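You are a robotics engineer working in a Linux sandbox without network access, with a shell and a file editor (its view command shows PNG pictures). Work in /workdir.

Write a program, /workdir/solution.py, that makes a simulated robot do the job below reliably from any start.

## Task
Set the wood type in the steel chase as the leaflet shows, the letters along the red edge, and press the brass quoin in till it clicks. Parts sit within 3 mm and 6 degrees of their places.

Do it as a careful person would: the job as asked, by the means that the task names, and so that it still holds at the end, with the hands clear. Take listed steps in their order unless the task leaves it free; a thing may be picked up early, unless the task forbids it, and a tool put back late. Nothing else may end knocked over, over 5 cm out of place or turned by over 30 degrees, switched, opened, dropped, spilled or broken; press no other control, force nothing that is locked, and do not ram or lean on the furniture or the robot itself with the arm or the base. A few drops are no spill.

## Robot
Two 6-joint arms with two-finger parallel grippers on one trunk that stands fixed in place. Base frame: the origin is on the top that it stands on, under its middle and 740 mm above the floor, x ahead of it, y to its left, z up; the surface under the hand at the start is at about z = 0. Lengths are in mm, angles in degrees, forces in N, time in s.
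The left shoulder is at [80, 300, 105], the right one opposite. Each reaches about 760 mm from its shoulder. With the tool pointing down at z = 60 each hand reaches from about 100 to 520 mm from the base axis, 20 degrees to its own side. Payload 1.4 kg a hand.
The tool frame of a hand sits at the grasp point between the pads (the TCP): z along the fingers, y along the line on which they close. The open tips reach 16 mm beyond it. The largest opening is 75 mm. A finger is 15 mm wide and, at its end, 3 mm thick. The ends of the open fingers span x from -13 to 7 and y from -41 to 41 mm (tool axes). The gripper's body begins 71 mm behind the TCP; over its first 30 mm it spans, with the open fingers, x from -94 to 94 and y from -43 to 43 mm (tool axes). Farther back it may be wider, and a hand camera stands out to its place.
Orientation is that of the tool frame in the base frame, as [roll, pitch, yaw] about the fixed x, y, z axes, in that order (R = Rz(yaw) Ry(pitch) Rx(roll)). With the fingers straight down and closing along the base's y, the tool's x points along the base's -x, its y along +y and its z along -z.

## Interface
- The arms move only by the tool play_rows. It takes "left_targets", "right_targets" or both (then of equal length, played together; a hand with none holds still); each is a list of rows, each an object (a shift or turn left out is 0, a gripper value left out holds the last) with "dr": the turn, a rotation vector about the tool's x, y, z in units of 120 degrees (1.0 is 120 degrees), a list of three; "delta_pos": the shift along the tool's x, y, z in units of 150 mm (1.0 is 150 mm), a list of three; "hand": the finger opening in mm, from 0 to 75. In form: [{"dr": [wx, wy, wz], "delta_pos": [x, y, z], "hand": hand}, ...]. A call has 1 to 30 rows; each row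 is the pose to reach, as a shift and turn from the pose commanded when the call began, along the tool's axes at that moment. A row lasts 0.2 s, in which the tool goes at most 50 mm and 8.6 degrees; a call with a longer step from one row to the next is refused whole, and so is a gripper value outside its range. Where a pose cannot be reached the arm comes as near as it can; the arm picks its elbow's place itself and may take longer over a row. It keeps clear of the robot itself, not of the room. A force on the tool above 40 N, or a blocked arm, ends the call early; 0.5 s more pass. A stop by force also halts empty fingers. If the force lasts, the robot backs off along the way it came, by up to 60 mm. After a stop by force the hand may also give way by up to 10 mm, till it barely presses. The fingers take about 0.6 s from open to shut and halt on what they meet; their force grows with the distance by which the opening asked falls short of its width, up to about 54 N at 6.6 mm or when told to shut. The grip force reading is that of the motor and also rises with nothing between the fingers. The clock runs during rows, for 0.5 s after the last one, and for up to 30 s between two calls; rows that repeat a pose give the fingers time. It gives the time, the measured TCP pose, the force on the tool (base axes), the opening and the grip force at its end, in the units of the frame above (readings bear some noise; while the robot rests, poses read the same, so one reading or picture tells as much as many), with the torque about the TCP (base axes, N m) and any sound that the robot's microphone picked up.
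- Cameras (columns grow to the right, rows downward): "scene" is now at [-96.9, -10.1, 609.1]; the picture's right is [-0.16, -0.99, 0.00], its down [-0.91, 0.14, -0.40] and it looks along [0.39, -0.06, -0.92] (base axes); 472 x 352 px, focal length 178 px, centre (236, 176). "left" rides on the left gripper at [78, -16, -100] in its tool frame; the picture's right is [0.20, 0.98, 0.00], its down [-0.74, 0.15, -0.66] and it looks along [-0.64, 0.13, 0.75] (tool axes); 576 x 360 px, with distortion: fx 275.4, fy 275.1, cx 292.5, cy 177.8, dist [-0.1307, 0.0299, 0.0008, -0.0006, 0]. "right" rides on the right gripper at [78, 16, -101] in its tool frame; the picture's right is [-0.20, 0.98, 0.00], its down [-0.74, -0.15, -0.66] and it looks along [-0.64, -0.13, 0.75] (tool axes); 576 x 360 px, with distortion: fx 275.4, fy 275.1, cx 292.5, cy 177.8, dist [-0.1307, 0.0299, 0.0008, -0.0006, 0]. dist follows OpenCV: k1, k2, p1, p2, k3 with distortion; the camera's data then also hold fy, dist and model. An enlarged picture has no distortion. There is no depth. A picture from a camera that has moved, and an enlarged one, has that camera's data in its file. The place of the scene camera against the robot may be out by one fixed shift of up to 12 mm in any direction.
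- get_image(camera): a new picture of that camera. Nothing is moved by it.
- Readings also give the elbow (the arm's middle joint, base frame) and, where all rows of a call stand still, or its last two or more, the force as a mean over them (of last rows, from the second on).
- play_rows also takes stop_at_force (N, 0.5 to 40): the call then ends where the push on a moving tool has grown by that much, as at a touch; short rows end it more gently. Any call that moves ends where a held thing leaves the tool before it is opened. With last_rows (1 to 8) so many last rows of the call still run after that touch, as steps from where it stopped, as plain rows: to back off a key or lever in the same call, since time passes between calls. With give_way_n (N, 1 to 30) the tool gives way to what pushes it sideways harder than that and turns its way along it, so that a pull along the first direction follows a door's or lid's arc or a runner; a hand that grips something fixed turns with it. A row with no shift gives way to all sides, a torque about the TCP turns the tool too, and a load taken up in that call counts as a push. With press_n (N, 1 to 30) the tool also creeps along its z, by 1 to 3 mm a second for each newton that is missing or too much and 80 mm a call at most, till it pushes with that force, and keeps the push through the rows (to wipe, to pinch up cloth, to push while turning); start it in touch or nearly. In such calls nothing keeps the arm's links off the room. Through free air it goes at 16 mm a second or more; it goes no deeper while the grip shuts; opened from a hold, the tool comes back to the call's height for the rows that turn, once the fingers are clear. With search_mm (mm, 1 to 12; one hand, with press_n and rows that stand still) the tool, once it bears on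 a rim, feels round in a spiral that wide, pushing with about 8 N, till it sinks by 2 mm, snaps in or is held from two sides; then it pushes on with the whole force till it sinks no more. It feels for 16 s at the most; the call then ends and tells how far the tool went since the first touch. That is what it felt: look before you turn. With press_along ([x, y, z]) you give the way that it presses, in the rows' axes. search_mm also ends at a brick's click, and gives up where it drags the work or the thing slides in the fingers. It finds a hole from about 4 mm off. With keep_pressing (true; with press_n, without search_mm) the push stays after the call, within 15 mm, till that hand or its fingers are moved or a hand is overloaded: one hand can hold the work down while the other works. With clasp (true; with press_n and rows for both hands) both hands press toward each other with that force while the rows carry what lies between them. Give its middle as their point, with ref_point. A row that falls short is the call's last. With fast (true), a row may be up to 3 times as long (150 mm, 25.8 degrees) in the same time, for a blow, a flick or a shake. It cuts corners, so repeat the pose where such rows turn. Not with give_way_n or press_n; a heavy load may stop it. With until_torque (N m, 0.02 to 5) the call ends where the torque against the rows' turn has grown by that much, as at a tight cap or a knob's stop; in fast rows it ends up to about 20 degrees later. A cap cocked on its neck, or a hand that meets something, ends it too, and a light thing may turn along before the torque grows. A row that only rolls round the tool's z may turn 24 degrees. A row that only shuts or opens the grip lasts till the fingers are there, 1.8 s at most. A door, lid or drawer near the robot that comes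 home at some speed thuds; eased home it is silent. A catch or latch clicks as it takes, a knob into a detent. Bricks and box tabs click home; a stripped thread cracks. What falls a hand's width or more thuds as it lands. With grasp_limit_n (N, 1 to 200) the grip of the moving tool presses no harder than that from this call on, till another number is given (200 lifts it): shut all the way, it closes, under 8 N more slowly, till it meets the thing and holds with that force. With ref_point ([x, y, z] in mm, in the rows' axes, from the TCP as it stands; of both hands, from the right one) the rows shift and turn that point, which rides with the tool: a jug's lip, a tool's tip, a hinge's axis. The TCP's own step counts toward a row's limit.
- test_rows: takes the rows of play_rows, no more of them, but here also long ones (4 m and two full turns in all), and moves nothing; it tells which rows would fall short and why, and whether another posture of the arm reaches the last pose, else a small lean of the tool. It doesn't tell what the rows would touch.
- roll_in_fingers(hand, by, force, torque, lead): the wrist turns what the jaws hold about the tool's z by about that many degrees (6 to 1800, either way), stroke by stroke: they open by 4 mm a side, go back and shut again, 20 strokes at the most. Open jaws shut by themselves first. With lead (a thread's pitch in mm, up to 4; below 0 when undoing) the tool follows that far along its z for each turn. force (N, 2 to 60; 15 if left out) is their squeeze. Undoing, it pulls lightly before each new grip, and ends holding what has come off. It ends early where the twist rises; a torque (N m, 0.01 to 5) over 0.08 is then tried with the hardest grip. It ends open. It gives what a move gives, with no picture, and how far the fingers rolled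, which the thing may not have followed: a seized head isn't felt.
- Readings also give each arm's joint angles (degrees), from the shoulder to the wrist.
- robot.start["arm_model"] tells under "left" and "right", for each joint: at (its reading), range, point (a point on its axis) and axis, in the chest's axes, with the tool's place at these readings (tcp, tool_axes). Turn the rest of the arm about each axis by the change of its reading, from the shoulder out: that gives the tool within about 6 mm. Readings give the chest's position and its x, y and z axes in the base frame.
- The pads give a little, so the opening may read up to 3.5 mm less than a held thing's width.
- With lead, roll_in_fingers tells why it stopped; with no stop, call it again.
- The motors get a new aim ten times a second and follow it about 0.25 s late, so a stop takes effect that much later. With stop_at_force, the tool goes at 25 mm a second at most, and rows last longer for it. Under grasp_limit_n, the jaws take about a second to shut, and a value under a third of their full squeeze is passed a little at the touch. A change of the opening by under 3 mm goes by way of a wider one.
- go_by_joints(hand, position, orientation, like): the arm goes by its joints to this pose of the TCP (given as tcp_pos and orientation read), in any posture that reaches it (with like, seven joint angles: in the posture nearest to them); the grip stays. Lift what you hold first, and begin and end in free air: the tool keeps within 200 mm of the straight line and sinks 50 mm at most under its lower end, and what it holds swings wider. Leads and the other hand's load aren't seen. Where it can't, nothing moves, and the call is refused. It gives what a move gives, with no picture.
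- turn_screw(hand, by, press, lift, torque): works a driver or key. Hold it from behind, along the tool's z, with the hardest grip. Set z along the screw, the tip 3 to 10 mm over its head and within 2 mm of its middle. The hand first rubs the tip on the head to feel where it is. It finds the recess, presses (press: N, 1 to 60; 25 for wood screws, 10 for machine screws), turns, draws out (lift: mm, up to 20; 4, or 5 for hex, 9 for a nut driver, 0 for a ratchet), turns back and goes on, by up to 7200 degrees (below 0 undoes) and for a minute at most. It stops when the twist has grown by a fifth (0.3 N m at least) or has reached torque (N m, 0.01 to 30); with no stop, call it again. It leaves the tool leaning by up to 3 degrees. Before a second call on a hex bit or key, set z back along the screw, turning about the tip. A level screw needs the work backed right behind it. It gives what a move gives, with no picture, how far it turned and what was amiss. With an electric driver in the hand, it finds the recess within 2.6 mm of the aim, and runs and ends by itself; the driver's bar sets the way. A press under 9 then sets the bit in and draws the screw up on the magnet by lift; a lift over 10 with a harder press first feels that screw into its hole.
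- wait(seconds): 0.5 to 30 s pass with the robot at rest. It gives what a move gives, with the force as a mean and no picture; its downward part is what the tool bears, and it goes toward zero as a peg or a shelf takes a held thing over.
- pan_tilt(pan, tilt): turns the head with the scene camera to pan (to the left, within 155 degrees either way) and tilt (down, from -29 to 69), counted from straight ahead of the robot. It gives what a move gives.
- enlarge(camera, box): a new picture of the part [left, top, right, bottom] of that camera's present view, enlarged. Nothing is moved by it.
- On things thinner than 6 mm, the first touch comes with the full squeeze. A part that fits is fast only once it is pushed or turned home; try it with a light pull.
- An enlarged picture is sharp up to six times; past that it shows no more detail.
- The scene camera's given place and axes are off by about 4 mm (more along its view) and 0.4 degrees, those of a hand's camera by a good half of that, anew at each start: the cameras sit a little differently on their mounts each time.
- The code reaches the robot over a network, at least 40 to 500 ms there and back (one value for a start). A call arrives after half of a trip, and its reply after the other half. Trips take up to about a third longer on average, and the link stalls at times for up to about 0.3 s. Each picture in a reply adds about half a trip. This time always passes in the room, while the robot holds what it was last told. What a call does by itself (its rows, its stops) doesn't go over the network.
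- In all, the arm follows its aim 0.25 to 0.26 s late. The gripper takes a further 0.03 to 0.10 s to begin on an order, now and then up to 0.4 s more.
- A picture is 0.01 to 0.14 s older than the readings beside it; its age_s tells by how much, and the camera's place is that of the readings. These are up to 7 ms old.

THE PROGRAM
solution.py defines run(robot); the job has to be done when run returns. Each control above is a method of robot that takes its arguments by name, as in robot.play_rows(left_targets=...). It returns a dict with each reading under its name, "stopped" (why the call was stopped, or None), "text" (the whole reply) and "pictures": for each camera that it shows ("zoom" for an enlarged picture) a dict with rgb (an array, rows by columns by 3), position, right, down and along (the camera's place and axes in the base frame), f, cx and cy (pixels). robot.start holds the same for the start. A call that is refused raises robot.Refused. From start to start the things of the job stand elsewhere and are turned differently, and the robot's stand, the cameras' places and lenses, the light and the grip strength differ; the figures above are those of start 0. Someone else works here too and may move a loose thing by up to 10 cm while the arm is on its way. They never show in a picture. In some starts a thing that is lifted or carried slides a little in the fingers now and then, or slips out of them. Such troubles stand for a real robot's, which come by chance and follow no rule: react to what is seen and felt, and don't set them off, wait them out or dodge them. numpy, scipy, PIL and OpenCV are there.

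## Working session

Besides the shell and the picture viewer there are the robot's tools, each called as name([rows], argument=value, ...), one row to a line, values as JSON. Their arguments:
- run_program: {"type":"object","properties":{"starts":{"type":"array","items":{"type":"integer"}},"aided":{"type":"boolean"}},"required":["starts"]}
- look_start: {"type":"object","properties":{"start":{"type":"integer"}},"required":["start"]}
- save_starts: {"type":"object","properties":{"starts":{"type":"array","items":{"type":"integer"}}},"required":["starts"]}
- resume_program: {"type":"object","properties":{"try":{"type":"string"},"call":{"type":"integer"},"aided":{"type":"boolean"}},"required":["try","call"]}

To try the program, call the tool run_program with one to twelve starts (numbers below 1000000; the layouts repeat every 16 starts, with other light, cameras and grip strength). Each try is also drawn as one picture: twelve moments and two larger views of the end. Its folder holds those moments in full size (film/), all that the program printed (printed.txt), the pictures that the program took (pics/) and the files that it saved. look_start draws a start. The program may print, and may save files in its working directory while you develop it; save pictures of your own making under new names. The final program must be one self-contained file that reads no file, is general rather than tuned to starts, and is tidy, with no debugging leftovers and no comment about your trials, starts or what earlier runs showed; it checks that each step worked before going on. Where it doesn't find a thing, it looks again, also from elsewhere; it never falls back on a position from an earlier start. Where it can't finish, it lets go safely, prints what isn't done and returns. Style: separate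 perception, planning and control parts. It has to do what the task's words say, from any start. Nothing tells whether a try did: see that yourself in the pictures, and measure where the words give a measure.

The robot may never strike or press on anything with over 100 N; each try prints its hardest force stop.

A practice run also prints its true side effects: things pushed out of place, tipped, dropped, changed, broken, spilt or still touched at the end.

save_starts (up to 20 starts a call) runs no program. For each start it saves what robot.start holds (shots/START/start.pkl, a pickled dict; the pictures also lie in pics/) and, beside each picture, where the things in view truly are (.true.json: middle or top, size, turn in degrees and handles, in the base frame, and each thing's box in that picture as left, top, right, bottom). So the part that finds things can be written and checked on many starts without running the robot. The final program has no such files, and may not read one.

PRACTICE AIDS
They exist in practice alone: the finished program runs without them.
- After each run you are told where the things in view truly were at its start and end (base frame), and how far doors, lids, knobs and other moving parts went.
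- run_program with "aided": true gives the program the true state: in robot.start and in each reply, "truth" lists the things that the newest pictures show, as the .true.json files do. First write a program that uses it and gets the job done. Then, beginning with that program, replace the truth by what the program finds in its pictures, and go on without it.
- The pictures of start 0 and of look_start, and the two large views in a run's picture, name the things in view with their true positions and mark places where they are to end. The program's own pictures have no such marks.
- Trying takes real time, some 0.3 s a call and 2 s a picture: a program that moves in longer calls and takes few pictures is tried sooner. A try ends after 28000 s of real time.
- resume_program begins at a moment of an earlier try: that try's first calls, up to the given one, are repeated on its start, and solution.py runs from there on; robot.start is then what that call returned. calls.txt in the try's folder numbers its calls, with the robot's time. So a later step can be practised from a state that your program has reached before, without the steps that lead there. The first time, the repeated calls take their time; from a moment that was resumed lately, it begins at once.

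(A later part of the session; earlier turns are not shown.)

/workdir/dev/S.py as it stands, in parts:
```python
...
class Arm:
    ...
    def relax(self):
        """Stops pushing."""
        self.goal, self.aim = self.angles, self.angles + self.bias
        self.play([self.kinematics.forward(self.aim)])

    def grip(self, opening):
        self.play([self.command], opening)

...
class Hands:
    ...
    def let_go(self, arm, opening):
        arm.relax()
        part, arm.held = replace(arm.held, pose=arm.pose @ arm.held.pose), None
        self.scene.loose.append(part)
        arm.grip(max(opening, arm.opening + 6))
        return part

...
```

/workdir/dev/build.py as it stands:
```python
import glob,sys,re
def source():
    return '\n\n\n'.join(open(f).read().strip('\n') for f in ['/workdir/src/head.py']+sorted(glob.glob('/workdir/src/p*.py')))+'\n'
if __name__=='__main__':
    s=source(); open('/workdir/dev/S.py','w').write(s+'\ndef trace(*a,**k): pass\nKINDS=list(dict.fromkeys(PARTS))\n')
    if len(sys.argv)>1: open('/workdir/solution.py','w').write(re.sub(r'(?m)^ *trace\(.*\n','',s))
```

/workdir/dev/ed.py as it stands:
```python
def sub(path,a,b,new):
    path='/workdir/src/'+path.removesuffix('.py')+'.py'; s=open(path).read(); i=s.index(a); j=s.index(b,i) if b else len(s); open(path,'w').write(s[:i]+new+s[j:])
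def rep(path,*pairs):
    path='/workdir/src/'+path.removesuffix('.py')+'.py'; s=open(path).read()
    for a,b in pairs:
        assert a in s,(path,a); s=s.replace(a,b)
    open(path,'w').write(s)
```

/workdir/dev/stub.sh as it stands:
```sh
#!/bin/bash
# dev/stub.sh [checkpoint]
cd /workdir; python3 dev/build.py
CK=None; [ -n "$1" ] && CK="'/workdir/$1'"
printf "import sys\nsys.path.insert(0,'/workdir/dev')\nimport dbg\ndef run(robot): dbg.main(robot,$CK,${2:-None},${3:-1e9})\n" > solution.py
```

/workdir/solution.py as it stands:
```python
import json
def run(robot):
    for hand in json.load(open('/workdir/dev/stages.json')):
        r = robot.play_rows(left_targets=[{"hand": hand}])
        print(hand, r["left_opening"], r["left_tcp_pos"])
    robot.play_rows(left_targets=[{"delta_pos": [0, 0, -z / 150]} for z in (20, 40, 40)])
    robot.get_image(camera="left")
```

```bash
cd /workdir; python3 - <<'E'
import sys; sys.path.insert(0,'dev')
from ed import rep
rep('p9_hands',('''    def let_go(self, arm, opening):
        arm.relax()
''','''    def let_go(self, arm, opening):
        """Opens in two stages, since a quick release can tip a thin part over."""
        arm.relax()
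'''),('''        arm.grip(max(opening, arm.opening + 6))
        return part''','''        for stage in (arm.opening + 3.5, max(opening, arm.opening + 7)):
            arm.grip(min(stage, 75))
        return part'''))
E
cat src/p1_things.py | sed -n 1,400p
```

```text
# ======================================================================================
# The things of the job
# ======================================================================================
# A thing's own frame has its origin under its middle. As it lies in the finished forme,
# x points to the robot's right, y to the red edge and z up.

GRID = 10.0                         # pitch of the lines on the mat
MAT_SIZE, MAT_TOP = np.array([300.0, 800.0]), 6.0
TABLE = (-20, -750), (500, 750)     # the area in which things are looked for
LEAFLET_GAP, LEAFLET_SLOPE = 18, 2.8    # the leaflet stands behind the mat and leans back
STAND = [cylinder(62, 48), cylinder(46, 120), cylinder(31, 700),    # the scene camera's pole
         box_corners([20, 195, 0], [100, 405, 4]), box_corners([20, -405, 0], [100, -195, 4])]     # the arms' plates
OPENING = np.array([121.0, 89.0])   # the inside of the chase
WALL, FLOOR = 12.0, 3.0             # heights of its bars and of its floor
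RELIEF = 3.0                        # how far a glyph stands out of its block

# Outlines of the glyphs as seen on the blocks, in tenths of a mm
GLYPHS = {
    "O": "83,0 79,38 68,70 50,96 27,112 0,118 -27,112 -50,96 -68,70 -79,38 -83,0 -79,-38 -68,-70 -50,-96 "
         "-27,-112 0,-118 27,-112 50,-96 68,-70 79,-38 / 45,0 43,25 37,44 28,59 16,68 0,71 -16,68 -28,59 "
         "-37,44 -43,25 -45,0 -43,-25 -37,-44 -28,-59 -16,-68 0,-71 16,-68 28,-59 37,-44 43,-25",
    "bat": "-156,-21 -156,-27 -132,-13 -122,-15 -113,-22 -102,-54 -80,-36 -63,-40 -58,-45 -46,-74 -31,-64 "
           "-17,-82 -5,-89 5,-89 12,-86 29,-66 33,-66 46,-74 58,-45 75,-36 80,-36 102,-54 112,-24 127,-13 "
           "156,-26 138,54 95,85 89,81 60,43 37,27 34,30 35,49 30,85 9,56 -9,56 -29,86 -35,48 -34,30 -36,28 "
           "-55,39 -89,83 -95,85 -138,54",
    "S": "-8,-120 -22,-117 -39,-110 -48,-102 -57,-91 -65,-76 -68,-66 -70,-52 -68,-31 -60,-12 -47,3 -29,14 7,31 "
         "18,39 23,49 22,61 12,74 1,75 -6,72 -12,67 -16,55 -19,51 -64,51 -62,76 -57,87 -42,105 -19,117 -5,120 "
         "11,120 22,118 36,112 48,104 61,89 67,75 70,58 69,32 65,20 58,9 49,-1 34,-10 -4,-27 -18,-38 -22,-48 "
         "-21,-61 -12,-72 3,-74 11,-72 17,-66 21,-58 25,-48 70,-48 70,-59 66,-74 55,-94 44,-106 34,-112 17,-118 "
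         "7,-120",
    "Y": "94,118 44,117 4,27 0,23 -10,38 -45,116 -95,115 -25,-37 -23,-112 -21,-117 24,-116 24,-45 26,-36 "
         "96,115",
    "pumpkin": "-93,50 -107,43 -119,29 -130,2 -133,-25 -131,-45 -118,-78 -104,-92 -87,-97 -85,-94 -96,-66 -101,-31 "
               "-97,14 -85,45 -86,50 / 86,51 85,46 97,18 102,-20 99,-62 86,-95 92,-98 107,-91 124,-69 132,-43 "
               "133,-11 126,17 115,36 104,46 / -53,63 -68,54 -84,33 -93,1 -95,-24 -91,-59 -80,-88 -60,-106 -43,-110 "
               "-31,-105 -29,-100 -41,-54 -42,-6 -38,24 -28,56 -37,62 / 45,64 37,62 29,56 37,28 42,-6 41,-61 31,-105"
               " 42,-110 52,-110 63,-105 73,-95 85,-72 92,-41 93,-7 85,27 74,48 62,59 / -3,69 -20,54 -29,33 -34,8 "
               "-36,-35 -31,-72 -23,-95 -10,-111 -5,-114 4,-114 16,-104 22,-93 33,-55 36,-27 33,15 26,40 14,61 5,68 "
               "/ -7,114 -14,88 -14,78 14,78 15,87 10,112 7,115",
    "word": "-174,-54 -180,-66 -191,-68 -194,-65 -179,-53 / 58,-51 58,-60 52,-67 46,-69 39,-65 42,-60 / -192,-22 "
            "-181,-36 -181,-40 -190,-50 -197,-52 -199,-50 -199,-37 -196,-25 / 39,-21 44,-23 53,-38 46,-48 36,-52 "
            "34,-50 34,-35 / -147,-7 -142,-5 -135,-9 -127,-17 -118,-33 -123,-34 -136,-25 -145,-16 / 66,36 65,26 "
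            "71,20 82,19 87,23 87,30 81,37 69,38 / -52,40 -47,36 -44,25 -50,31 / -243,-38 -229,-57 -216,-63 "
            "-204,-76 -194,-80 -173,-78 -159,-63 -143,-74 -128,-79 -107,-77 -93,-63 -73,-74 -59,-73 -53,-69 "
            "-50,-63 -50,-51 -55,-34 -55,-26 -52,-23 -46,-24 -39,-32 -20,-72 -14,-77 -9,-77 -5,-73 2,-57 16,-63 "
            "27,-75 40,-80 60,-77 73,-63 91,-73 103,-75 115,-70 122,-56 133,-57 142,-53 146,-48 149,-48 171,-73 "
            "179,-77 190,-77 196,-71 201,-60 216,-73 227,-76 239,-68 243,-55 236,-22 225,-7 217,-8 215,-11 "
            "226,-47 225,-59 219,-61 211,-53 195,-27 190,-12 181,-8 176,-15 181,-41 181,-60 177,-62 158,-39 "
            "150,-22 148,-8 143,-1 135,0 130,-6 135,-26 135,-41 131,-47 125,-47 117,-38 112,-23 101,-5 94,1 88,2 "
            "83,-2 83,-6 103,-48 103,-59 98,-63 92,-63 80,-54 69,-36 55,-25 41,-3 39,8 34,13 27,11 26,-6 17,-31 "
            "15,-49 11,-51 5,-47 -4,-33 -17,8 -38,52 -53,73 -63,79 -69,76 -72,68 -66,39 -47,5 -27,-15 -23,-28 "
            "-25,-30 -34,-18 -49,-6 -61,-5 -68,-8 -74,-16 -76,-27 -67,-57 -70,-63 -77,-62 -92,-47 -102,-26 "
            "-119,-6 -133,3 -144,6 -153,5 -160,0 -160,-19 -145,-37 -130,-45 -116,-48 -112,-52 -113,-62 -119,-67 "
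            "-133,-67 -147,-59 -158,-48 -163,-37 -171,-32 -187,-13 -193,5 -200,13 -206,10 -206,-4 -216,-35 "
            "-217,-51 -223,-52 -238,-36",
    "K": "-84,116 -10,1 -88,-116 -33,-116 28,-28 36,-22 39,-42 41,-116 86,-117 88,-115 87,116 50,117 41,115 "
         "39,35 36,21 15,46 -33,116",
    "P": "-17,69 -8,73 18,73 26,70 28,16 25,13 -4,11 -13,13 -22,20 -28,34 -28,51 -25,60 / -34,112 -47,105 "
         "-59,94 -73,65 -75,33 -73,19 -66,2 -50,-17 -33,-27 -15,-32 24,-34 28,-38 31,-116 71,-117 74,-115 "
         "75,-76 74,115 72,117 -10,117",
}


@dataclass
class Edges:
    """Points along the edges of a thing."""
    points: np.ndarray
    tangents: np.ndarray    # on a glyph, the ink lies to their left
    faces: np.ndarray       # normals of the two faces that meet there
    inked: np.ndarray       # whether they belong to the glyph

    @staticmethod
    def of_line(start, end, faces, inked, spacing):
        count = max(round(norm(end - start) / spacing), 1)
        points = start + np.outer((np.arange(count) + 0.5) / count, end - start)
        return Edges(points, np.tile(unit(end - start), (count, 1)), np.tile(faces, (count, 1, 1)),
                     np.full(count, inked))

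    @staticmethod
    def of_bar(width, section, spacing):
        """A bar along x, whose cross-section has these corners (y, z), counter-clockwise."""
        corners = np.c_[np.zeros(len(section)), section]
        nexts, half = np.roll(corners, -1, 0), EX * width / 2
        faces = unit(np.cross(nexts - corners, EX))
        lines = []
        for start, end, face, before in zip(corners, nexts, faces, np.roll(faces, 1, 0)):
            lines.append(Edges.of_line(start - half, start + half, [face, before], False, spacing))
            lines += [Edges.of_line(start + way * half, end + way * half, [face, way * EX], False, spacing) for way in (1, -1)]
        return Edges.joined(lines)

    @staticmethod
    def of_box(width, depth, height, spacing):
        return Edges.of_bar(width, np.array([[-0.5, 0], [0.5, 0], [0.5, 1], [-0.5, 1]]) * [depth, height], spacing)

    @staticmethod
    def joined(pieces):
        return Edges(*(np.concatenate(column) for column in zip(*(vars(piece).values() for piece in pieces))))

    def only(self, chosen):
        return Edges(*(column[chosen] for column in vars(self).values()))

    def at(self, pose):
        return Edges(apply(pose, self.points), self.tangents @ pose[:3, :3].T, self.faces @ pose[:3, :3].T, self.inked)

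    def facing(self, eye):
        """How squarely each of the two faces is turned to the eye."""
        return (self.faces * unit(eye - self.points)[:, None]).sum(2)


class Kind:
    """A kind of thing: a box, which may bear a glyph."""

    def __init__(self, name, width, depth, height, reversible=False):
        self.name, self.width, self.depth, self.body = name, width, depth, height
        self.reversible = reversible        # the same after half a turn
        self.outlines = [np.array([pair.split(",") for pair in outline.split()], float) / 10
                         for outline in GLYPHS[name].split("/")] if name in GLYPHS else []
        self.is_block = bool(self.outlines)
        self.height = height + RELIEF * self.is_block
        self.low = np.array([-width / 2, -depth / 2, 0])
        self.high = np.array([width / 2, depth / 2, self.height])
        self.middle = EZ * height / 2
        self.solids = [(self.low, np.r_[self.high[:2], height])]

    def ink(self, points):
        """Which points of the face (x, y) lie on the glyph."""
        within = [[cv2.pointPolygonTest(outline.astype(np.float32), (x, y), False) > 0 for x, y in points.tolist()]
                  for outline in self.outlines]
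        return np.sum(within, 0) % 2 == 1

    @cached_property
    def edges(self):
        pieces = [Edges.of_box(self.width, self.depth, self.body, 2.5)]
        for outline in self.outlines:
            corners = np.c_[outline, np.full(len(outline), self.height)]
            line = Edges.joined([Edges.of_line(start, end, [EZ, EZ], True, 1.8)
                                 for start, end in zip(corners, np.roll(corners, -1, 0))])
            if self.ink((line.points + 0.15 * np.cross(EZ, line.tangents))[:, :2]).mean() < 0.5:
                line.tangents = -line.tangents
            pieces.append(line)
        return Edges.joined(pieces)

    @cached_property
    def bulk(self):
        """Points all through it, which show in its colour."""
        return raster(*map(np.linspace, self.low + 1.2, self.solids[0][1] - 1.2, (12, 4, 4)))

    @cached_property
    def face(self):
        """A raster of points over the glyph's plane, and how much of each is ink."""
        x, y = np.meshgrid(*(np.arange(-half + 0.5, half, 0.25) for half in self.high[:2]))
        ink = self.ink(np.c_[x.ravel(), y.ravel()]).reshape(x.shape).astype(np.float32)
        points = np.dstack([x, y, np.full(x.shape, self.height)])
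        return points[::2, ::2], cv2.GaussianBlur(ink, (0, 0), 1.2)[::2, ::2]


class Chase(Kind):
    """The steel frame; only the rims of its top face are sharp enough to go by."""

    def __init__(self, width, depth):
        super().__init__("chase", width, depth, WALL)
        (left, near, _), (right, far, _), (x, y) = self.low, self.high, OPENING / 2
        self.solids = [(np.array([a, b, 0]), np.array([c, d, WALL])) for a, b, c, d in (
            (left, near, -x, far), (x, near, right, far), (left, near, right, -y), (left, y, right, far))]
        self.solids.append((self.low, np.array([right, far, FLOOR])))

    @cached_property
    def edges(self):
        height = WALL - 1.2     # below their bevels
        rims = Edges.joined([Edges.of_box(*sides, height, 4) for sides in ((self.width, self.depth), OPENING + 0.8)])
        return rims.only(rims.points[:, 2] > height - 0.1)

    @cached_property
    def bulk(self):
        """Only the tops of its bars; its other faces mirror the mat."""
        points = Edges.of_box(*(self.high[:2] + OPENING / 2), WALL, 6).points
        return points[points[:, 2] > WALL - 0.1]


class Quoin(Kind):
    """A bar with a dark slit along its top, and a foot that tapers."""

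    TAPER, FOOT = 5.5, 7.0

    @cached_property
    def edges(self):
        half = [(self.FOOT / 2, 0), (self.depth / 2, self.TAPER), (self.depth / 2, self.height)]
        return Edges.of_bar(self.width, half + [(-y, z) for y, z in half[::-1]], 2.5)

    @cached_property
    def bulk(self):
        return raster(*map(np.linspace, self.low + [1.2, 1.2, self.TAPER], self.high - 1.2, (12, 4, 4)))


CHASE = Chase(147, 115)
Y, K, P, S = (Kind(name, width, 28, 20) for name, width in (("Y", 23), ("K", 21.5), ("P", 18.5), ("S", 17)))
O = Kind("O", 20, 28, 20, reversible=True)
BAT, WORD, PUMPKIN = (Kind(name, width, 30, 20) for name, width in (("bat", 36), ("word", 53), ("pumpkin", 31)))
STRIP = Kind("strip", 120, 8, 18, reversible=True)
QUOIN = Quoin("quoin", 120, 14, 20, reversible=True)

# The leaflet's forme, row by row from the red edge and from left to right
FORME = [[Y, K, O, O, P, S], [STRIP], [BAT, WORD, PUMPKIN], [STRIP], [QUOIN]]
PARTS = list(itertools.chain(*FORME))


@dataclass
class Slot:
    """A place in the forme; its pose is in the chase's frame."""
    kind: Kind
    row: int
    pose: np.ndarray
    ends_row: bool

    @property
    def runway(self):
        """From how far behind a part can be pushed home; a strip is guided by the bars."""
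        return max(16, self.pose[1, 3] + OPENING[1] / 2 - 10) if self.kind is STRIP else 16

    def offset(self, part, chase):
        """The step from the slot to a part, in the chase's axes."""
        pose = inverse(chase.pose) @ part.pose
        return step_between(self.pose, pose @ HALF_TURN if self.kind.reversible and pose[0, 0] < 0 else pose)

    def lag(self, part, chase):
        """How far a part has yet to be pushed toward the red edge; None unless it stands ready for that."""
        x, y, z, *lean, yaw = self.offset(part, chase)
        level = z < 12 and norm(lean) < 9 if self.kind is QUOIN else z < 2.5 and norm(lean) < 4.5
        if level and -2.5 < x < (2.5 if self.ends_row else 6) and -self.runway < y < 3 and abs(yaw) < 9:
            return self.kind.width / 2 * math.radians(max(abs(yaw) - 0.7, 0)) - y
        return None

    def holds(self, part, chase):
        """Whether a part is down on the floor, and so near that the rows behind it press it home."""
        lag = self.lag(part, chase)
        return lag is not None and lag < 5 and self.offset(part, chase)[2] < 2.5

    def overhang(self, part, chase):
        """How far a strip that stands in its row lies to the right, where one end rides on a bar; else 0."""
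        x, y, z, roll, slope, yaw = self.offset(part, chase)
        in_row = self.kind is STRIP and -self.runway < y < 3 and 2.5 < z < 8 and max(abs(roll), abs(yaw)) < 9
        return -math.copysign(max(abs(x), 1), slope) if in_row and abs(slope) > 2.5 else 0


def forme_slots():
    slots, far = [], OPENING[1] / 2
    for index, row in enumerate(FORME):
        left = -OPENING[0] / 2
        for count, kind in enumerate(row, 1):
            slots.append(Slot(kind, index, pose_of([left + kind.width / 2, far - kind.depth / 2, FLOOR]), count == len(row)))
            left += kind.width
        far -= row[0].depth
    return slots


SLOTS = forme_slots()

# The hand, in tool axes. A finger's cross-sections: z, how far back it reaches along x, its thickness
TIP = 16.0
FINGER = [(TIP, -5.5, 3.3), (-6, -27, 7.3), (-46, -62, 24), (-72, -62, 24)]
FINGER_FRONT = 6.8
APEX = np.array([5.5, 1.75, 15.3])      # the point of a closed finger, as its camera sees it
HAND_BODY = box_corners([-94, -52, -110], [12, 52, -68])


def hand_hulls(opening):
    """Convex pieces that make up the hand."""
    sections = [box_corners([back, opening / 2, z], [FINGER_FRONT, opening / 2 + thick, z]) for z, back, thick in FINGER]
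    pieces = [np.vstack(sections[:2]), np.vstack(sections[1:])]
    return [piece * [1, side, 1] for piece in pieces for side in (1, -1)] + [HAND_BODY]
```

```bash
cd /workdir; cat src/p8_eyes.py; cat dev/dbg.py
```

```text
# ======================================================================================
# Control: taking pictures, and keeping the scene and the arms' models up to date
# ======================================================================================


class Eyes:
    """Looks through the head's camera and those of the hands."""

    SHARP = 1.7     # pixels per mm that it takes to tell the parts apart

    def __init__(self, robot, arms):
        self.robot, self.arms = robot, arms
        self.scene = None
        self.head = None        # the true pose of the scene camera
        self.casts = {}         # of each hand's camera, from its first picture of the mat

    def _enlarged(self, camera, whole, corner, size):
        view = take_picture(self.robot, camera, [*corner, *(corner + size)])
        view.pose = whole.pose
        match_exposure(view, whole)
        return view

    def _tiles(self, camera, whole, points):
        """Enlarged pictures that cover some points of a whole one."""
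        pixels = np.clip(whole.project(points), 0, whole.size)
        size = np.round(whole.size / np.clip(self.SHARP / whole.scale(points.mean(0)), 1, 6))
        low = np.minimum(pixels.min(0), whole.size - size)
        high = np.maximum(pixels.max(0) - size, low)
        counts = np.ceil((high - low) / (size - 2)).astype(int) + 1
        return [self._enlarged(camera, whole, corner, size) for corner in raster(*map(np.linspace, low, high, counts))]

    def _hide_arms(self, view):
        for arm in self.arms:
            for start, end, radius in arm.kinematics.bones(arm.angles):
                view.hide(np.vstack([start + BALL * (radius + 10), end + BALL * (radius + 10)]))

    def _hide_hand(self, arm, view, with_part=True):
        tool = view.pose @ inverse(arm.mount)
        for hull in hand_hulls(arm.opening):
            view.hide(apply(tool, hull))
        if with_part and arm.held:
            view.hide((apply(tool, arm.held.corners)[:, None] + 2 * BALL).reshape(-1, 3))

    def survey(self):
        """Goes over the whole table with the scene camera."""
        whole = take_picture(self.robot, "scene")
        if self.scene:
            whole.pose = self.head
        self._hide_arms(whole)
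        mat = self.scene.mat.pose if self.scene else sight_mat(whole)
        if mat is None:
            return
        low, high = (0, mat[1, 3] - 500), (TABLE[1][0], mat[1, 3] + 500)
        tiles = self._tiles("scene", whole, box_corners([*low, 0], [*high, 30]))
        for tile in tiles:
            self._hide_arms(tile)
        if not self.scene:
            mat = find_mat(whole, tiles, mat)
            if mat is None:
                return
            self.scene, self.head = Scene(mat), whole.pose
        top = top_view(tiles, low, high, LEVEL, 1.5)
        self.scene.take_in(top)
        trace('survey', len(tiles), [k.name for k in self.scene.missing], pic=(top, self.scene.things))

    def look(self, arm):
        """A picture by the arm's camera; where the mat shows, the arm learns its true pose from it."""
        view = arm.view()
        view.cast = self.casts.get(arm, view.cast)
        self._hide_hand(arm, view)
        expected, doubt = view.eye.copy(), arm.model.error_doubt(arm.angles, arm.senses)[:2, :2]
        camera = locate_on_grid([view], self.scene.mat.pose)
        if camera is not None:
            view.pose, self.casts[arm] = camera, view.cast
            anchored = anchor(view, self.scene, expected, doubt)
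            arm.fix(view.pose, anchored)
        trace('look', arm.side, ((view.eye - expected).round(1), anchored) if camera is not None else 'NOT LOCATED')
        return view

    def zoom(self, arm, whole, points, with_part=True):
        """An enlarged picture of some points of the hand's last view."""
        pixels = whole.project(points)
        size = np.round(np.clip(max((np.ptp(pixels, axis=0) + 40) / whole.size), 0.25, 1) * whole.size)
        corner = np.clip((pixels.min(0) + pixels.max(0) - size) / 2, 0, whole.size - size)
        view = self._enlarged(arm.side, whole, corner, size)
        self._hide_hand(arm, view, with_part)
        return view

    def _top(self, views, spot, reach):
        return top_view(views, spot[:2] - reach, spot[:2] + reach, LEVEL, 1.5)

    def review(self, whole, spot):
        """Brings the parts about a spot up to date."""
        if whole.pose[2, 2] < -0.4:
            self.scene.review(self._top([whole], spot, 130), whole)

    def scan(self, arm, spot):
        """Looks closely over the area about a spot."""
        whole = self.look(arm)
        tiles = self._tiles(arm.side, whole, spot + box_corners([-90, -90, 0], [90, 90, 0]))
        for tile in tiles:
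            self._hide_hand(arm, tile)
        top = self._top([whole, *tiles], spot, 130)
        self.scene.take_in(top)
        trace('scan', spot.round(), len(tiles), [k.name for k in self.scene.missing], pic=(top, self.scene.things))

    def find_fingers(self, arm):
        """Measures how the camera sits on the hand, by the open fingers; they need a plain background."""
        view = self.zoom(arm, arm.view(), apply(arm.pose, box_corners([0, -50, 0], [10, 50, 32])))
        view.pose = arm.given_mount
        mount = mount_from_fingers(view, arm.opening)
        if mount is not None:
            arm.mount = mount
        trace('fingers', arm.side, None if mount is None else step_between(arm.given_mount, mount)[:3].round(1))
        return mount is not None

    def inspect(self, arm, part):
        """Measures a loose part from close by, and reviews what lies about it.
        Gives the part that is found in its place, if any."""
        scene, whole = self.scene, self.look(arm)
        scene.loose.remove(part)
        ground, others = scene.ground, scene.things
        view = self.zoom(arm, whole, part.corners)
        rough = fit_resting(whole, part.kind, part.pose, ground, others, 3)
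        seen = fit_resting(view, part.kind, rough.pose, ground, others, 1.2)
        trace('inspect', part.kind.name, round(seen.score, 2), step_between(part.pose, seen.pose).round(1), pic=(view, [seen]))
        if seen.score < 0.85 or seen.tilt > 45 or not seen.kind.is_block:
            rival = identify(Finder(self._top([whole, view], part.middle, 110), ground), whole, part.middle, scene, seen)
            rival = best_of([rival, fit_resting(view, rival.kind, rival.pose, ground, others, 1.2)])
            trace('rival', rival.kind.name, round(rival.score, 2), step_between(part.pose, rival.pose).round(1), pic=(whole, [rival]))
            if rival.score > seen.score + 0.04:
                seen = rival
        if seen.kind is S and seen.is_sure and seen.tilt < 45:
            seen = right_way_round(view, seen)
        if seen.score > 0.48 and scene.admits(seen):
            scene.loose.append(seen)
        seen.range = 0      # the whole picture has nothing to add
        self.review(whole, part.middle)
        return seen if seen in scene.loose else None

    def measure_held(self, arm, whole):
        """Fits the part in the fingers anew."""
        tool = whole.pose @ inverse(arm.mount)
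        view = self.zoom(arm, whole, apply(tool, arm.held.corners), with_part=False)
        seen = fit_held(view, arm.held.kind, tool, tool @ arm.held.pose)
        trace('held', seen.kind.name, round(seen.score, 2), arm.opening, pic=(view, [seen]))
        arm.held = replace(seen, pose=inverse(tool) @ seen.pose)

    def see_chase(self, arm):
        """Measures the chase anew; gives the picture."""
        scene, whole = self.scene, self.look(arm)
        seen = fit_chase(whole, scene.chase.pose, scene.around(scene.chase))
        trace('chase', round(seen.score, 2), step_between(scene.chase.pose, seen.pose).round(2), pic=(whole, [seen]))
        if seen.score < 0.42:
            seen = find_chase(self._top([whole], scene.chase.middle, 200))
            if seen is None:
                raise Trouble("the chase isn't where it was")
        scene.move_chase(seen)
        return whole

    def _keep(self, seen, whole):
        """Goes by a fit in the chase where it is good enough; else looks for what is there."""
        if seen.score > 0.42:
            self.scene.loose.append(seen)
        else:
            self.review(whole, seen.middle)

    def check(self, arm, part, slot):
        """Measures a part that was left in or near its slot; it is forgotten where it doesn't show."""
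        scene, whole = self.scene, self.see_chase(arm)
        scene.loose.remove(part)
        view = self.zoom(arm, whole, part.corners)
        seen = fit_in_chase(view, part, slot, scene)
        trace('check', part.kind.name, round(seen.score, 2), slot.offset(seen, scene.chase).round(1), pic=(view, [seen]))
        self._keep(seen, whole)

    def check_row(self, arm):
        """Looks for strays in the chase, and measures the last row anew. A part that has left its slot
        counts as loose again, as do those after it."""
        scene, whole = self.scene, self.see_chase(arm)
        view = self.zoom(arm, whole, scene.chase.corners)
        find_parts(Finder(self._top([view], scene.chase.middle, 90), scene.ground), view, scene)
        filled = SLOTS[:len(scene.placed)]
        trace('row', pic=(view, scene.placed))
        for index, (part, slot) in enumerate(zip(scene.placed, filled)):
            if slot.row < filled[-1].row:
                continue
            if part.kind.is_block:
                seen = fit_in_chase(view, part, slot, scene)
            else:
                seen = fit_from_the_side(view, part.kind, scene.chase.pose @ slot.pose, scene.around(part))
            trace('   in row', part.kind.name, round(seen.score, 2), slot.offset(seen, scene.chase).round(1))
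            if seen.score < 0.3 or not slot.holds(seen, scene.chase):
                scene.loose += scene.placed[index + 1:]
                del scene.placed[index:]
                self._keep(seen, whole)
                return
import S, cv2, numpy as np, os, time, pickle, traceback
np.set_printoptions(suppress=True,linewidth=200,precision=2)
N=[0]; R=[None]; LIMIT=[1e9]
class Limit(BaseException): pass
def overlay(view,things):
    im=np.clip(view.rgb[...,::-1],0,255).astype(np.uint8).copy(); im[~view.clear]=(im[~view.clear]*[.8,.8,1]).astype(np.uint8)
    for th in things:
        for p in view.project(S.edges_in(view,th.kind,th.pose).points):
            if abs(p).max()<5000: cv2.circle(im,tuple(np.round(p).astype(int).tolist()),1,(0,255,0),-1)
    return im
def trace(*a,pic=None,error=None):
    tag=''
    if error is not None and not isinstance(error,S.Trouble): tag=traceback.format_exc()[-1200:]; print('BUG',tag)
    if pic:
        N[0]+=1; os.makedirs('dbg',exist_ok=True); tag=f'#{N[0]}'
        cv2.imwrite(f'dbg/{N[0]:03d}.jpg',overlay(*pic))
        v=pic[0]; w=object.__new__(S.View); w.__dict__={k:x for k,x in v.__dict__.items() if k not in('colours','tones','raw_tones','blue')}; w.rgb=np.clip(v.rgb,0,255).astype(np.uint8)
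        sc=R[0].job.scene if R[0] and R[0].job else None
        pickle.dump((a,w,[(t.kind.name,t.pose) for t in pic[1]],sc and (sc.mat.pose,[(t.kind.name,t.pose,t.score) for t in sc.things],len(sc.placed))),open(f'dbg/{N[0]:03d}.pkl','wb'))
    with open('trace.txt','a') as f: print(f'[{R[0].n}]' if R[0] else '',*a,tag,file=f)
class Count:
    def __init__(s,r): s.r=r; s.n=0; s.start=r.start; s.Refused=r.Refused; s.job=None; s.truth=None; R[0]=s
    def __getattr__(s,k):
        if k.startswith('__'): raise AttributeError(k)
        f=getattr(s.r,k)
        def g(**a):
            s.n+=1; r=f(**a); s.last=r
            if r.get('truth'): s.truth=r['truth']
            if 'time_s' in r: s.t=r['time_s']
            import re
            m=re.search(r'(?im)^.*(heard).*$',r.get('text',''))
            if m: trace('SOUND',m.group(0)[:200])
            if k=='test_rows' and 'short' in r['text']: trace('TEST',len(next(iter(a.values()))),r['text'][:330].replace('\n',' | '))
            if s.n>=LIMIT[0]: raise Limit()
            return r
        return g
KI={k.name:k for k in S.KINDS+[S.CHASE]}
class P(pickle.Pickler):
    def persistent_id(s,o):
        if isinstance(o,Count): return 'robot'
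        if isinstance(o,S.Kind): return o.name
class U(pickle.Unpickler):
    def persistent_load(s,i): return R[0] if i=='robot' else KI[i]
_step=S.Job.step
def step(self):
    R[0].job=self; os.makedirs('ck',exist_ok=True)
    for a in self.arms: a.reply={k:v for k,v in a.reply.items() if k!='pictures'}
    with open(f'ck/{R[0].n}.pkl','wb') as f: P(f).dump(self)
    return _step(self)
S.Job.step=step
S.trace=trace
def drops(p,kinds,tilt,seed):
    """emulate slips: let go somewhere in a carry"""
    rng=np.random.default_rng(seed); rj=S.Arm.run_joints; tv=S.Hands._travel; st={'n':0,'last':None}
    def travel(self,arm,target,opening=None,**k):
        if arm.held and (not kinds or arm.held.kind.name in kinds) and st.get(arm.held.kind.name,0)<1 and rng.random()<p:
            st[arm.held.kind.name]=st.get(arm.held.kind.name,0)+1; st['last']=arm
        return tv(self,arm,target,opening,**k)
    def run_joints(self,path,free=True,opening=None):
        if st['last'] is not self: return rj(self,path,free,opening)
        st['last']=None; path=list(path); k=int(rng.integers(1,len(path)+2)); path=(path+[path[-1]]*3)[:k+2]
        cm=[self.kinematics.forward(a+self.bias) for a in path][:28]
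        if tilt and len(cm)<17:
            ax=np.array([1,0,0]) if not self.held.kind.is_block or rng.random()<.5 else np.array([0,1,0]); sg=rng.choice([-1,1])
            ex=[S.shifted(cm[-1],S.EZ*4*i)@S.pose_of(rotation=S.turn(ax*sg*6.5*i)) for i in range(1,7)]
            k=len(cm)+7; cm=cm+ex+[ex[-1]]*3+ex[-2::-2]; cm=cm[:len(cm)-3]
        rows=self._rows(cm,None); L=rows[self.side+'_targets']
        for r in L[min(k,len(L))-1:]: r['hand']=self.opening+25
        r=self.robot.play_rows(**rows); self.command=cm[-1]; self.aim=self.goal=self.kinematics.solve(cm[-1])
        if r['stopped'] or 'short' in r['text']: self._take(r); self.sync(); trace('harness stop',r['stopped']); self.grip(self.opening+25)
        trace('DROP',self.held.kind.name,k,len(path))
        self.play([self.command],0)
    S.Hands._travel=travel; S.Arm.run_joints=run_joints
def upgrade(job):
    from collections import Counter
    if isinstance(job.steps,int): job.steps,job.pushes,job.checks,job.is_check_due=Counter(),Counter({job.count:job.pushes}),Counter(),False
    job.steps.clear(); job.eyes.__dict__.setdefault('casts',{}); job.__dict__.setdefault('mishaps',0); job.__dict__.setdefault('looks',0); job.hands.__dict__.setdefault('trails',{a:[] for a in job.arms})
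def main(robot,ck=None,drop=None,limit=1e9):
    LIMIT[0]=limit
    if drop: drops(*(tuple(drop)+(False,))[:3],int(abs(robot.start['left_tcp_pos'][0]*10+robot.start['right_tcp_pos'][2]*1000)))
    robot=Count(robot); t0=time.process_time()
    try:
        if ck:
            job=U(open(ck,'rb')).load(); robot.n=int(os.path.basename(ck)[:-4]); upgrade(job)
            sync=S.Arm.sync; cnt=[0]
            def skip(self):
                cnt[0]+=1
                if cnt[0]>2: sync(self)
            S.Job.take_stock=lambda s:None
            S.Arm.sync=skip; job.run()
        else: S.run(robot)
    except Limit: print('limit')
    except Exception: print(traceback.format_exc()[-1500:]); trace(traceback.format_exc())
    import resource; print('calls',robot.n,'cpu',round(time.process_time()-t0),'MB',resource.getrusage(0).ru_maxrss//1024)
```

```bash
cd /workdir; dev/stub.sh; cat solution.py; df -h /workdir | tail -1; du -sh runs
```

```text
import sys
sys.path.insert(0,'/workdir/dev')
import dbg
def run(robot): dbg.main(robot,None,None,1e9)
/dev/vda        252G   17G   65G  21% /
15G	runs
```

run_program(starts=[122,123,124,125,126,127])

```text
start 122: the program ran to its end; ended at 878 s after 772 calls; force stops 0; side effects: none; picture: runs/051_start122/film.png
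truly, at the start (base frame, mm): letter y block middle [239.0, -510.0, 18.0], turned 130.0 degrees; letter k block middle [95.0, -14.0, 12.0], turned 25.0 degrees; letter o block middle [328.0, -541.0, 18.0], turned 13.0 degrees; letter o block middle [172.0, 95.0, 18.0], turned -121.0 degrees; letter p block middle [276.0, 72.0, 18.0], turned -106.0 degrees; letter s block middle [446.0, -419.0, 18.0], turned -170.0 degrees; bat block middle [241.0, -578.0, 18.0], turned -38.0 degrees; word block middle [430.0, -128.0, 18.0], turned -104.0 degrees; spacing strip middle [428.0, 73.0, 15.0], turned 134.0 degrees; spacing strip middle [405.0, -226.0, 15.0], turned 179.0 degrees; spring quoin middle [296.0, 150.0, 16.0], turned 167.0 degrees; type project board middle [315.0, -205.0, 3.0], turned -90.0 degrees; steel chase middle [265.0, -205.0, 12.0], turned -90.0 degrees; type leaflet middle [590.0, -216.0, 133.0], turned -92.0 degrees
truly, at the end (base frame, mm): letter y block middle [296.0, -156.0, 21.0], turned -90.0 degrees; letter k block middle [296.0, -178.0, 21.0], turned -90.0 degrees; letter o block middle [296.0, -219.0, 21.0], turned 90.0 degrees; letter o block middle [296.0, -199.0, 21.0], turned -90.0 degrees; letter p block middle [296.0, -238.0, 21.0], turned -90.0 degrees; letter s block middle [296.0, -256.0, 21.0], turned -90.0 degrees; bat block middle [259.0, -162.0, 21.0], turned -90.0 degrees; word block middle [259.0, -207.0, 21.0], turned -90.0 degrees; pumpkin block middle [259.0, -249.0, 21.0], turned -90.0 degrees; spacing strip middle [240.0, -205.0, 18.0], turned -90.0 degrees; spacing strip middle [278.0, -205.0, 18.0], turned -90.0 degrees; spring quoin middle [228.0, -205.0, 19.0], turned -90.0 degrees; steel chase middle [265.0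, -205.0, 12.0], turned -90.0 degrees; type project board middle [315.0, -205.0, 3.0], turned -90.0 degrees; type leaflet middle [590.0, -216.0, 133.0], turned -92.0 degrees
The forme is set, and the quoin has clicked.
calls 772 cpu 54 MB 608

start 123: the program ran to its end; ended at 1834 s after 1118 calls; force stops 0; side effects: none; picture: runs/051_start123/film.png
truly, at the start (base frame, mm): letter y block middle [436.0, -162.0, 18.0], turned -166.0 degrees; letter k block middle [178.0, 23.0, 18.0], turned -37.0 degrees; letter o block middle [450.0, -58.0, 18.0], turned 107.0 degrees; letter o block middle [169.0, -167.0, 18.0], turned 145.0 degrees; letter p block middle [386.0, 128.0, 18.0], turned 155.0 degrees; bat block middle [95.0, -157.0, 12.0], turned 150.0 degrees; word block middle [324.0, 62.0, 18.0], turned 102.0 degrees; pumpkin block middle [312.0, -461.0, 18.0], turned 173.0 degrees; spacing strip middle [336.0, 237.0, 15.0], turned 76.0 degrees; spacing strip middle [357.0, -259.0, 15.0], turned -5.0 degrees; spring quoin middle [169.0, 243.0, 16.0], turned -142.0 degrees; type project board middle [315.0, -105.0, 3.0], turned -90.0 degrees; steel chase middle [265.0, -105.0, 12.0], turned -90.0 degrees; type leaflet middle [592.0, -116.0, 133.0], turned -90.0 degrees
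truly, at the end (base frame, mm): letter y block middle [298.0, -57.0, 21.0], turned -90.0 degrees; letter k block middle [298.0, -79.0, 21.0], turned -90.0 degrees; letter o block middle [298.0, -120.0, 21.0], turned 90.0 degrees; letter o block middle [298.0, -100.0, 21.0], turned -90.0 degrees; letter p block middle [298.0, -139.0, 21.0], turned -90.0 degrees; letter s block middle [298.0, -157.0, 21.0], turned -90.0 degrees; bat block middle [261.0, -64.0, 21.0], turned -90.0 degrees; word block middle [261.0, -108.0, 21.0], turned -90.0 degrees; pumpkin block middle [261.0, -151.0, 21.0], turned -90.0 degrees; spacing strip middle [237.0, -106.0, 13.0], turned -90.0 degrees; spacing strip middle [280.0, -106.0, 18.0], turned 90.0 degrees; spring quoin middle [236.0, -107.0, 27.0], turned -90.0 degrees; steel chase middle [268.0, -106.0, 12.0], turned -90.0 degrees; type project board middle [316.0, -105.0, 3.0], turned -90.0 degrees; type leaflet middle [592.0, -116.0, 133.0], turned -90.0 degrees
Going on after this: no hand can take hold of the quoin.
Going on after this: no hand can take hold of the quoin.
Going on after this: no hand can take hold of the quoin.
Going on after this: no hand can take hold of the quoin.
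Going on after this: no hand can take hold of the quoin.
Going on after this: no hand can take hold of the quoin.
Going on after this: no hand can take hold of the quoin.
Going on after this: no hand can take hold of the quoin.
Going on after this: no hand can take hold of the quoin.
Going on after this: no hand can take hold of the quoin.
Going on after this: no hand can take hold of the quoin.
Going on after this: no hand can take hold of the quoin.
Going on after this: no hand can take hold of the quoin.
Going on after this: no hand can take hold of the quoin.
Not done. Not set: quoin
calls 1118 cpu 147 MB 528

start 124: the program ran to its end; ended at 1128 s after 803 calls; force stops 0; side effects: none; picture: runs/051_start124/film.png
truly, at the start (base frame, mm): letter y block middle [168.0, -460.0, 18.0], turned -31.0 degrees; letter k block middle [454.0, -112.0, 18.0], turned 20.0 degrees; letter o block middle [445.0, 24.0, 18.0], turned 118.0 degrees; letter o block middle [319.0, 83.0, 18.0], turned 143.0 degrees; letter p block middle [267.0, 133.0, 18.0], turned -137.0 degrees; letter s block middle [302.0, 17.0, 18.0], turned -146.0 degrees; bat block middle [118.0, -126.0, 12.0], turned 119.0 degrees; word block middle [178.0, 124.0, 18.0], turned -62.0 degrees; pumpkin block middle [405.0, -156.0, 18.0], turned 31.0 degrees; spacing strip middle [236.0, 283.0, 15.0], turned 153.0 degrees; spacing strip middle [297.0, -405.0, 15.0], turned -127.0 degrees; spring quoin middle [387.0, 106.0, 16.0], turned 83.0 degrees; type project board middle [315.0, -105.0, 3.0], turned -90.0 degrees; steel chase middle [265.0, -105.0, 12.0], turned -90.0 degrees; type leaflet middle [596.0, -95.0, 133.0], turned -90.0 degrees
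truly, at the end (base frame, mm): letter y block middle [296.0, -56.0, 21.0], turned -90.0 degrees; letter k block middle [296.0, -78.0, 21.0], turned -90.0 degrees; letter o block middle [296.0, -120.0, 21.0], turned -90.0 degrees; letter o block middle [296.0, -99.0, 21.0], turned -90.0 degrees; letter p block middle [296.0, -139.0, 21.0], turned -90.0 degrees; letter s block middle [296.0, -157.0, 21.0], turned -90.0 degrees; bat block middle [259.0, -62.0, 21.0], turned -90.0 degrees; word block middle [259.0, -107.0, 21.0], turned -90.0 degrees; pumpkin block middle [259.0, -149.0, 21.0], turned -90.0 degrees; spacing strip middle [240.0, -105.0, 18.0], turned 90.0 degrees; spacing strip middle [278.0, -105.0, 18.0], turned -90.0 degrees; spring quoin middle [228.0, -105.0, 19.0], turned -90.0 degrees; steel chase middle [266.0, -105.0, 12.0], turned -90.0 degrees; type project board middle [315.0, -105.0, 3.0], turned -90.0 degrees
The forme is set, and the quoin has clicked.
calls 803 cpu 69 MB 528

start 125: the program ran to its end; ended at 988 s after 639 calls; force stops 0; side effects: none; picture: runs/051_start125/film.png
truly, at the start (base frame, mm): letter y block middle [125.0, 36.0, 12.0], turned 179.0 degrees; letter k block middle [219.0, 166.0, 18.0], turned 106.0 degrees; letter o block middle [210.0, -276.0, 18.0], turned -107.0 degrees; letter o block middle [372.0, 230.0, 18.0], turned 150.0 degrees; letter p block middle [363.0, 44.0, 18.0], turned 170.0 degrees; letter s block middle [436.0, -154.0, 18.0], turned -147.0 degrees; bat block middle [434.0, 20.0, 18.0], turned -110.0 degrees; word block middle [436.0, 90.0, 18.0], turned 44.0 degrees; pumpkin block middle [39.0, -136.0, 12.0], turned -156.0 degrees; spacing strip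 middle [31.0, 152.0, 9.0], turned 94.0 degrees; spacing strip middle [313.0, -311.0, 15.0], turned -48.0 degrees; spring quoin middle [284.0, 277.0, 16.0], turned 100.0 degrees; type project board middle [315.0, -5.0, 3.0], turned -90.0 degrees; steel chase middle [265.0, -5.0, 12.0], turned -90.0 degrees; type leaflet middle [592.0, 1.0, 133.0], turned -89.0 degrees
truly, at the end (base frame, mm): letter y block middle [296.0, 44.0, 21.0], turned -90.0 degrees; letter k block middle [296.0, 22.0, 21.0], turned -90.0 degrees; letter o block middle [296.0, -19.0, 21.0], turned -90.0 degrees; letter o block middle [296.0, 1.0, 21.0], turned 90.0 degrees; letter p block middle [296.0, -38.0, 21.0], turned -90.0 degrees; letter s block middle [296.0, -56.0, 21.0], turned -90.0 degrees; bat block middle [259.0, 38.0, 21.0], turned -90.0 degrees; word block middle [259.0, -7.0, 21.0], turned -90.0 degrees; pumpkin block middle [259.0, -49.0, 21.0], turned -90.0 degrees; spacing strip middle [278.0, -5.0, 18.0], turned 90.0 degrees; spacing strip middle [240.0, -4.0, 18.0], turned 90.0 degrees; spring quoin middle [228.0, -5.0, 19.0], turned 90.0 degrees; steel chase middle [265.0, -5.0, 12.0], turned -90.0 degrees; type project board middle [315.0, -5.0, 3.0], turned -90.0 degrees
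The forme is set, and the quoin has clicked.
calls 639 cpu 54 MB 530

start 126: the program ran to its end; ended at 695 s after 712 calls; force stops 0; side effects: none; picture: runs/051_start126/film.png
truly, at the start (base frame, mm): letter y block middle [207.0, -341.0, 18.0], turned 55.0 degrees; letter k block middle [152.0, -207.0, 15.0], turned -149.0 degrees; letter o block middle [452.0, -186.0, 18.0], turned -5.0 degrees; letter o block middle [172.0, -10.0, 18.0], turned -47.0 degrees; letter p block middle [411.0, -183.0, 18.0], turned -35.0 degrees; letter s block middle [274.0, -558.0, 18.0], turned 151.0 degrees; bat block middle [342.0, -517.0, 18.0], turned 70.0 degrees; word block middle [177.0, 68.0, 18.0], turned -79.0 degrees; pumpkin block middle [202.0, -547.0, 18.0], turned 147.0 degrees; spacing strip middle [347.0, 66.0, 15.0], turned 135.0 degrees; spacing strip middle [370.0, -195.0, 15.0], turned -93.0 degrees; spring quoin middle [298.0, 217.0, 14.0], turned -72.0 degrees; type project board middle [315.0, -205.0, 3.0], turned -90.0 degrees; steel chase middle [265.0, -205.0, 12.0], turned -90.0 degrees; type leaflet middle [587.0, -209.0, 133.0], turned -89.0 degrees
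truly, at the end (base frame, mm): letter y block middle [296.0, -156.0, 21.0], turned -90.0 degrees; letter k block middle [296.0, -178.0, 21.0], turned -90.0 degrees; letter o block middle [296.0, -199.0, 21.0], turned 90.0 degrees; letter o block middle [296.0, -219.0, 21.0], turned -90.0 degrees; letter p block middle [296.0, -239.0, 21.0], turned -90.0 degrees; letter s block middle [296.0, -257.0, 21.0], turned -90.0 degrees; bat block middle [259.0, -162.0, 21.0], turned -90.0 degrees; word block middle [259.0, -207.0, 21.0], turned -90.0 degrees; pumpkin block middle [259.0, -249.0, 21.0], turned -90.0 degrees; spacing strip middle [240.0, -205.0, 18.0], turned -90.0 degrees; spacing strip middle [278.0, -205.0, 18.0], turned -90.0 degrees; spring quoin middle [228.0, -205.0, 19.0], turned 90.0 degrees; steel chase middle [265.0, -205.0, 12.0], turned -90.0 degrees; type project board middle [315.0, -205.0, 3.0], turned -90.0 degrees; type leaflet middle [587.0, -209.0, 133.0], turned -89.0 degrees
The forme is set, and the quoin has clicked.
calls 712 cpu 56 MB 568

start 127: the program ran to its end; ended at 877 s after 621 calls; force stops 0; side effects: none; picture: runs/051_start127/film.png
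truly, at the start (base frame, mm): letter y block middle [293.0, -303.0, 18.0], turned 64.0 degrees; letter k block middle [160.0, 166.0, 17.0], turned -41.0 degrees; letter o block middle [267.0, 106.0, 18.0], turned 4.0 degrees; letter o block middle [422.0, 91.0, 18.0], turned 81.0 degrees; letter p block middle [256.0, 380.0, 18.0], turned 132.0 degrees; letter s block middle [419.0, 33.0, 18.0], turned -45.0 degrees; bat block middle [131.0, 12.0, 12.0], turned -128.0 degrees; word block middle [169.0, 285.0, 18.0], turned 174.0 degrees; pumpkin block middle [125.0, -143.0, 12.0], turned -144.0 degrees; spacing strip middle [329.0, 267.0, 15.0], turned 98.0 degrees; spacing strip middle [256.0, -167.0, 15.0], turned 71.0 degrees; spring quoin middle [400.0, 228.0, 16.0], turned -87.0 degrees; type project board middle [315.0, -5.0, 3.0], turned -90.0 degrees; type leaflet middle [592.0, 20.0, 133.0], turned -89.0 degrees; steel chase middle [265.0, -5.0, 12.0], turned -90.0 degrees
truly, at the end (base frame, mm): letter y block middle [296.0, 44.0, 21.0], turned -90.0 degrees; letter k block middle [296.0, 22.0, 21.0], turned -90.0 degrees; letter o block middle [296.0, 1.0, 21.0], turned -90.0 degrees; letter o block middle [296.0, -19.0, 21.0], turned 90.0 degrees; letter p block middle [296.0, -38.0, 21.0], turned -90.0 degrees; letter s block middle [296.0, -57.0, 21.0], turned -90.0 degrees; bat block middle [259.0, 38.0, 21.0], turned -90.0 degrees; word block middle [259.0, -7.0, 21.0], turned -90.0 degrees; pumpkin block middle [259.0, -49.0, 21.0], turned -90.0 degrees; spacing strip middle [240.0, -5.0, 18.0], turned 90.0 degrees; spacing strip middle [278.0, -5.0, 18.0], turned 90.0 degrees; spring quoin middle [228.0, -5.0, 19.0], turned -90.0 degrees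; steel chase middle [265.0, -5.0, 12.0], turned -90.0 degrees; type project board middle [315.0, -5.0, 3.0], turned -90.0 degrees
Going on after this: the quoin slipped out of the left hand.
The forme is set, and the quoin has clicked.
calls 621 cpu 49 MB 530
```

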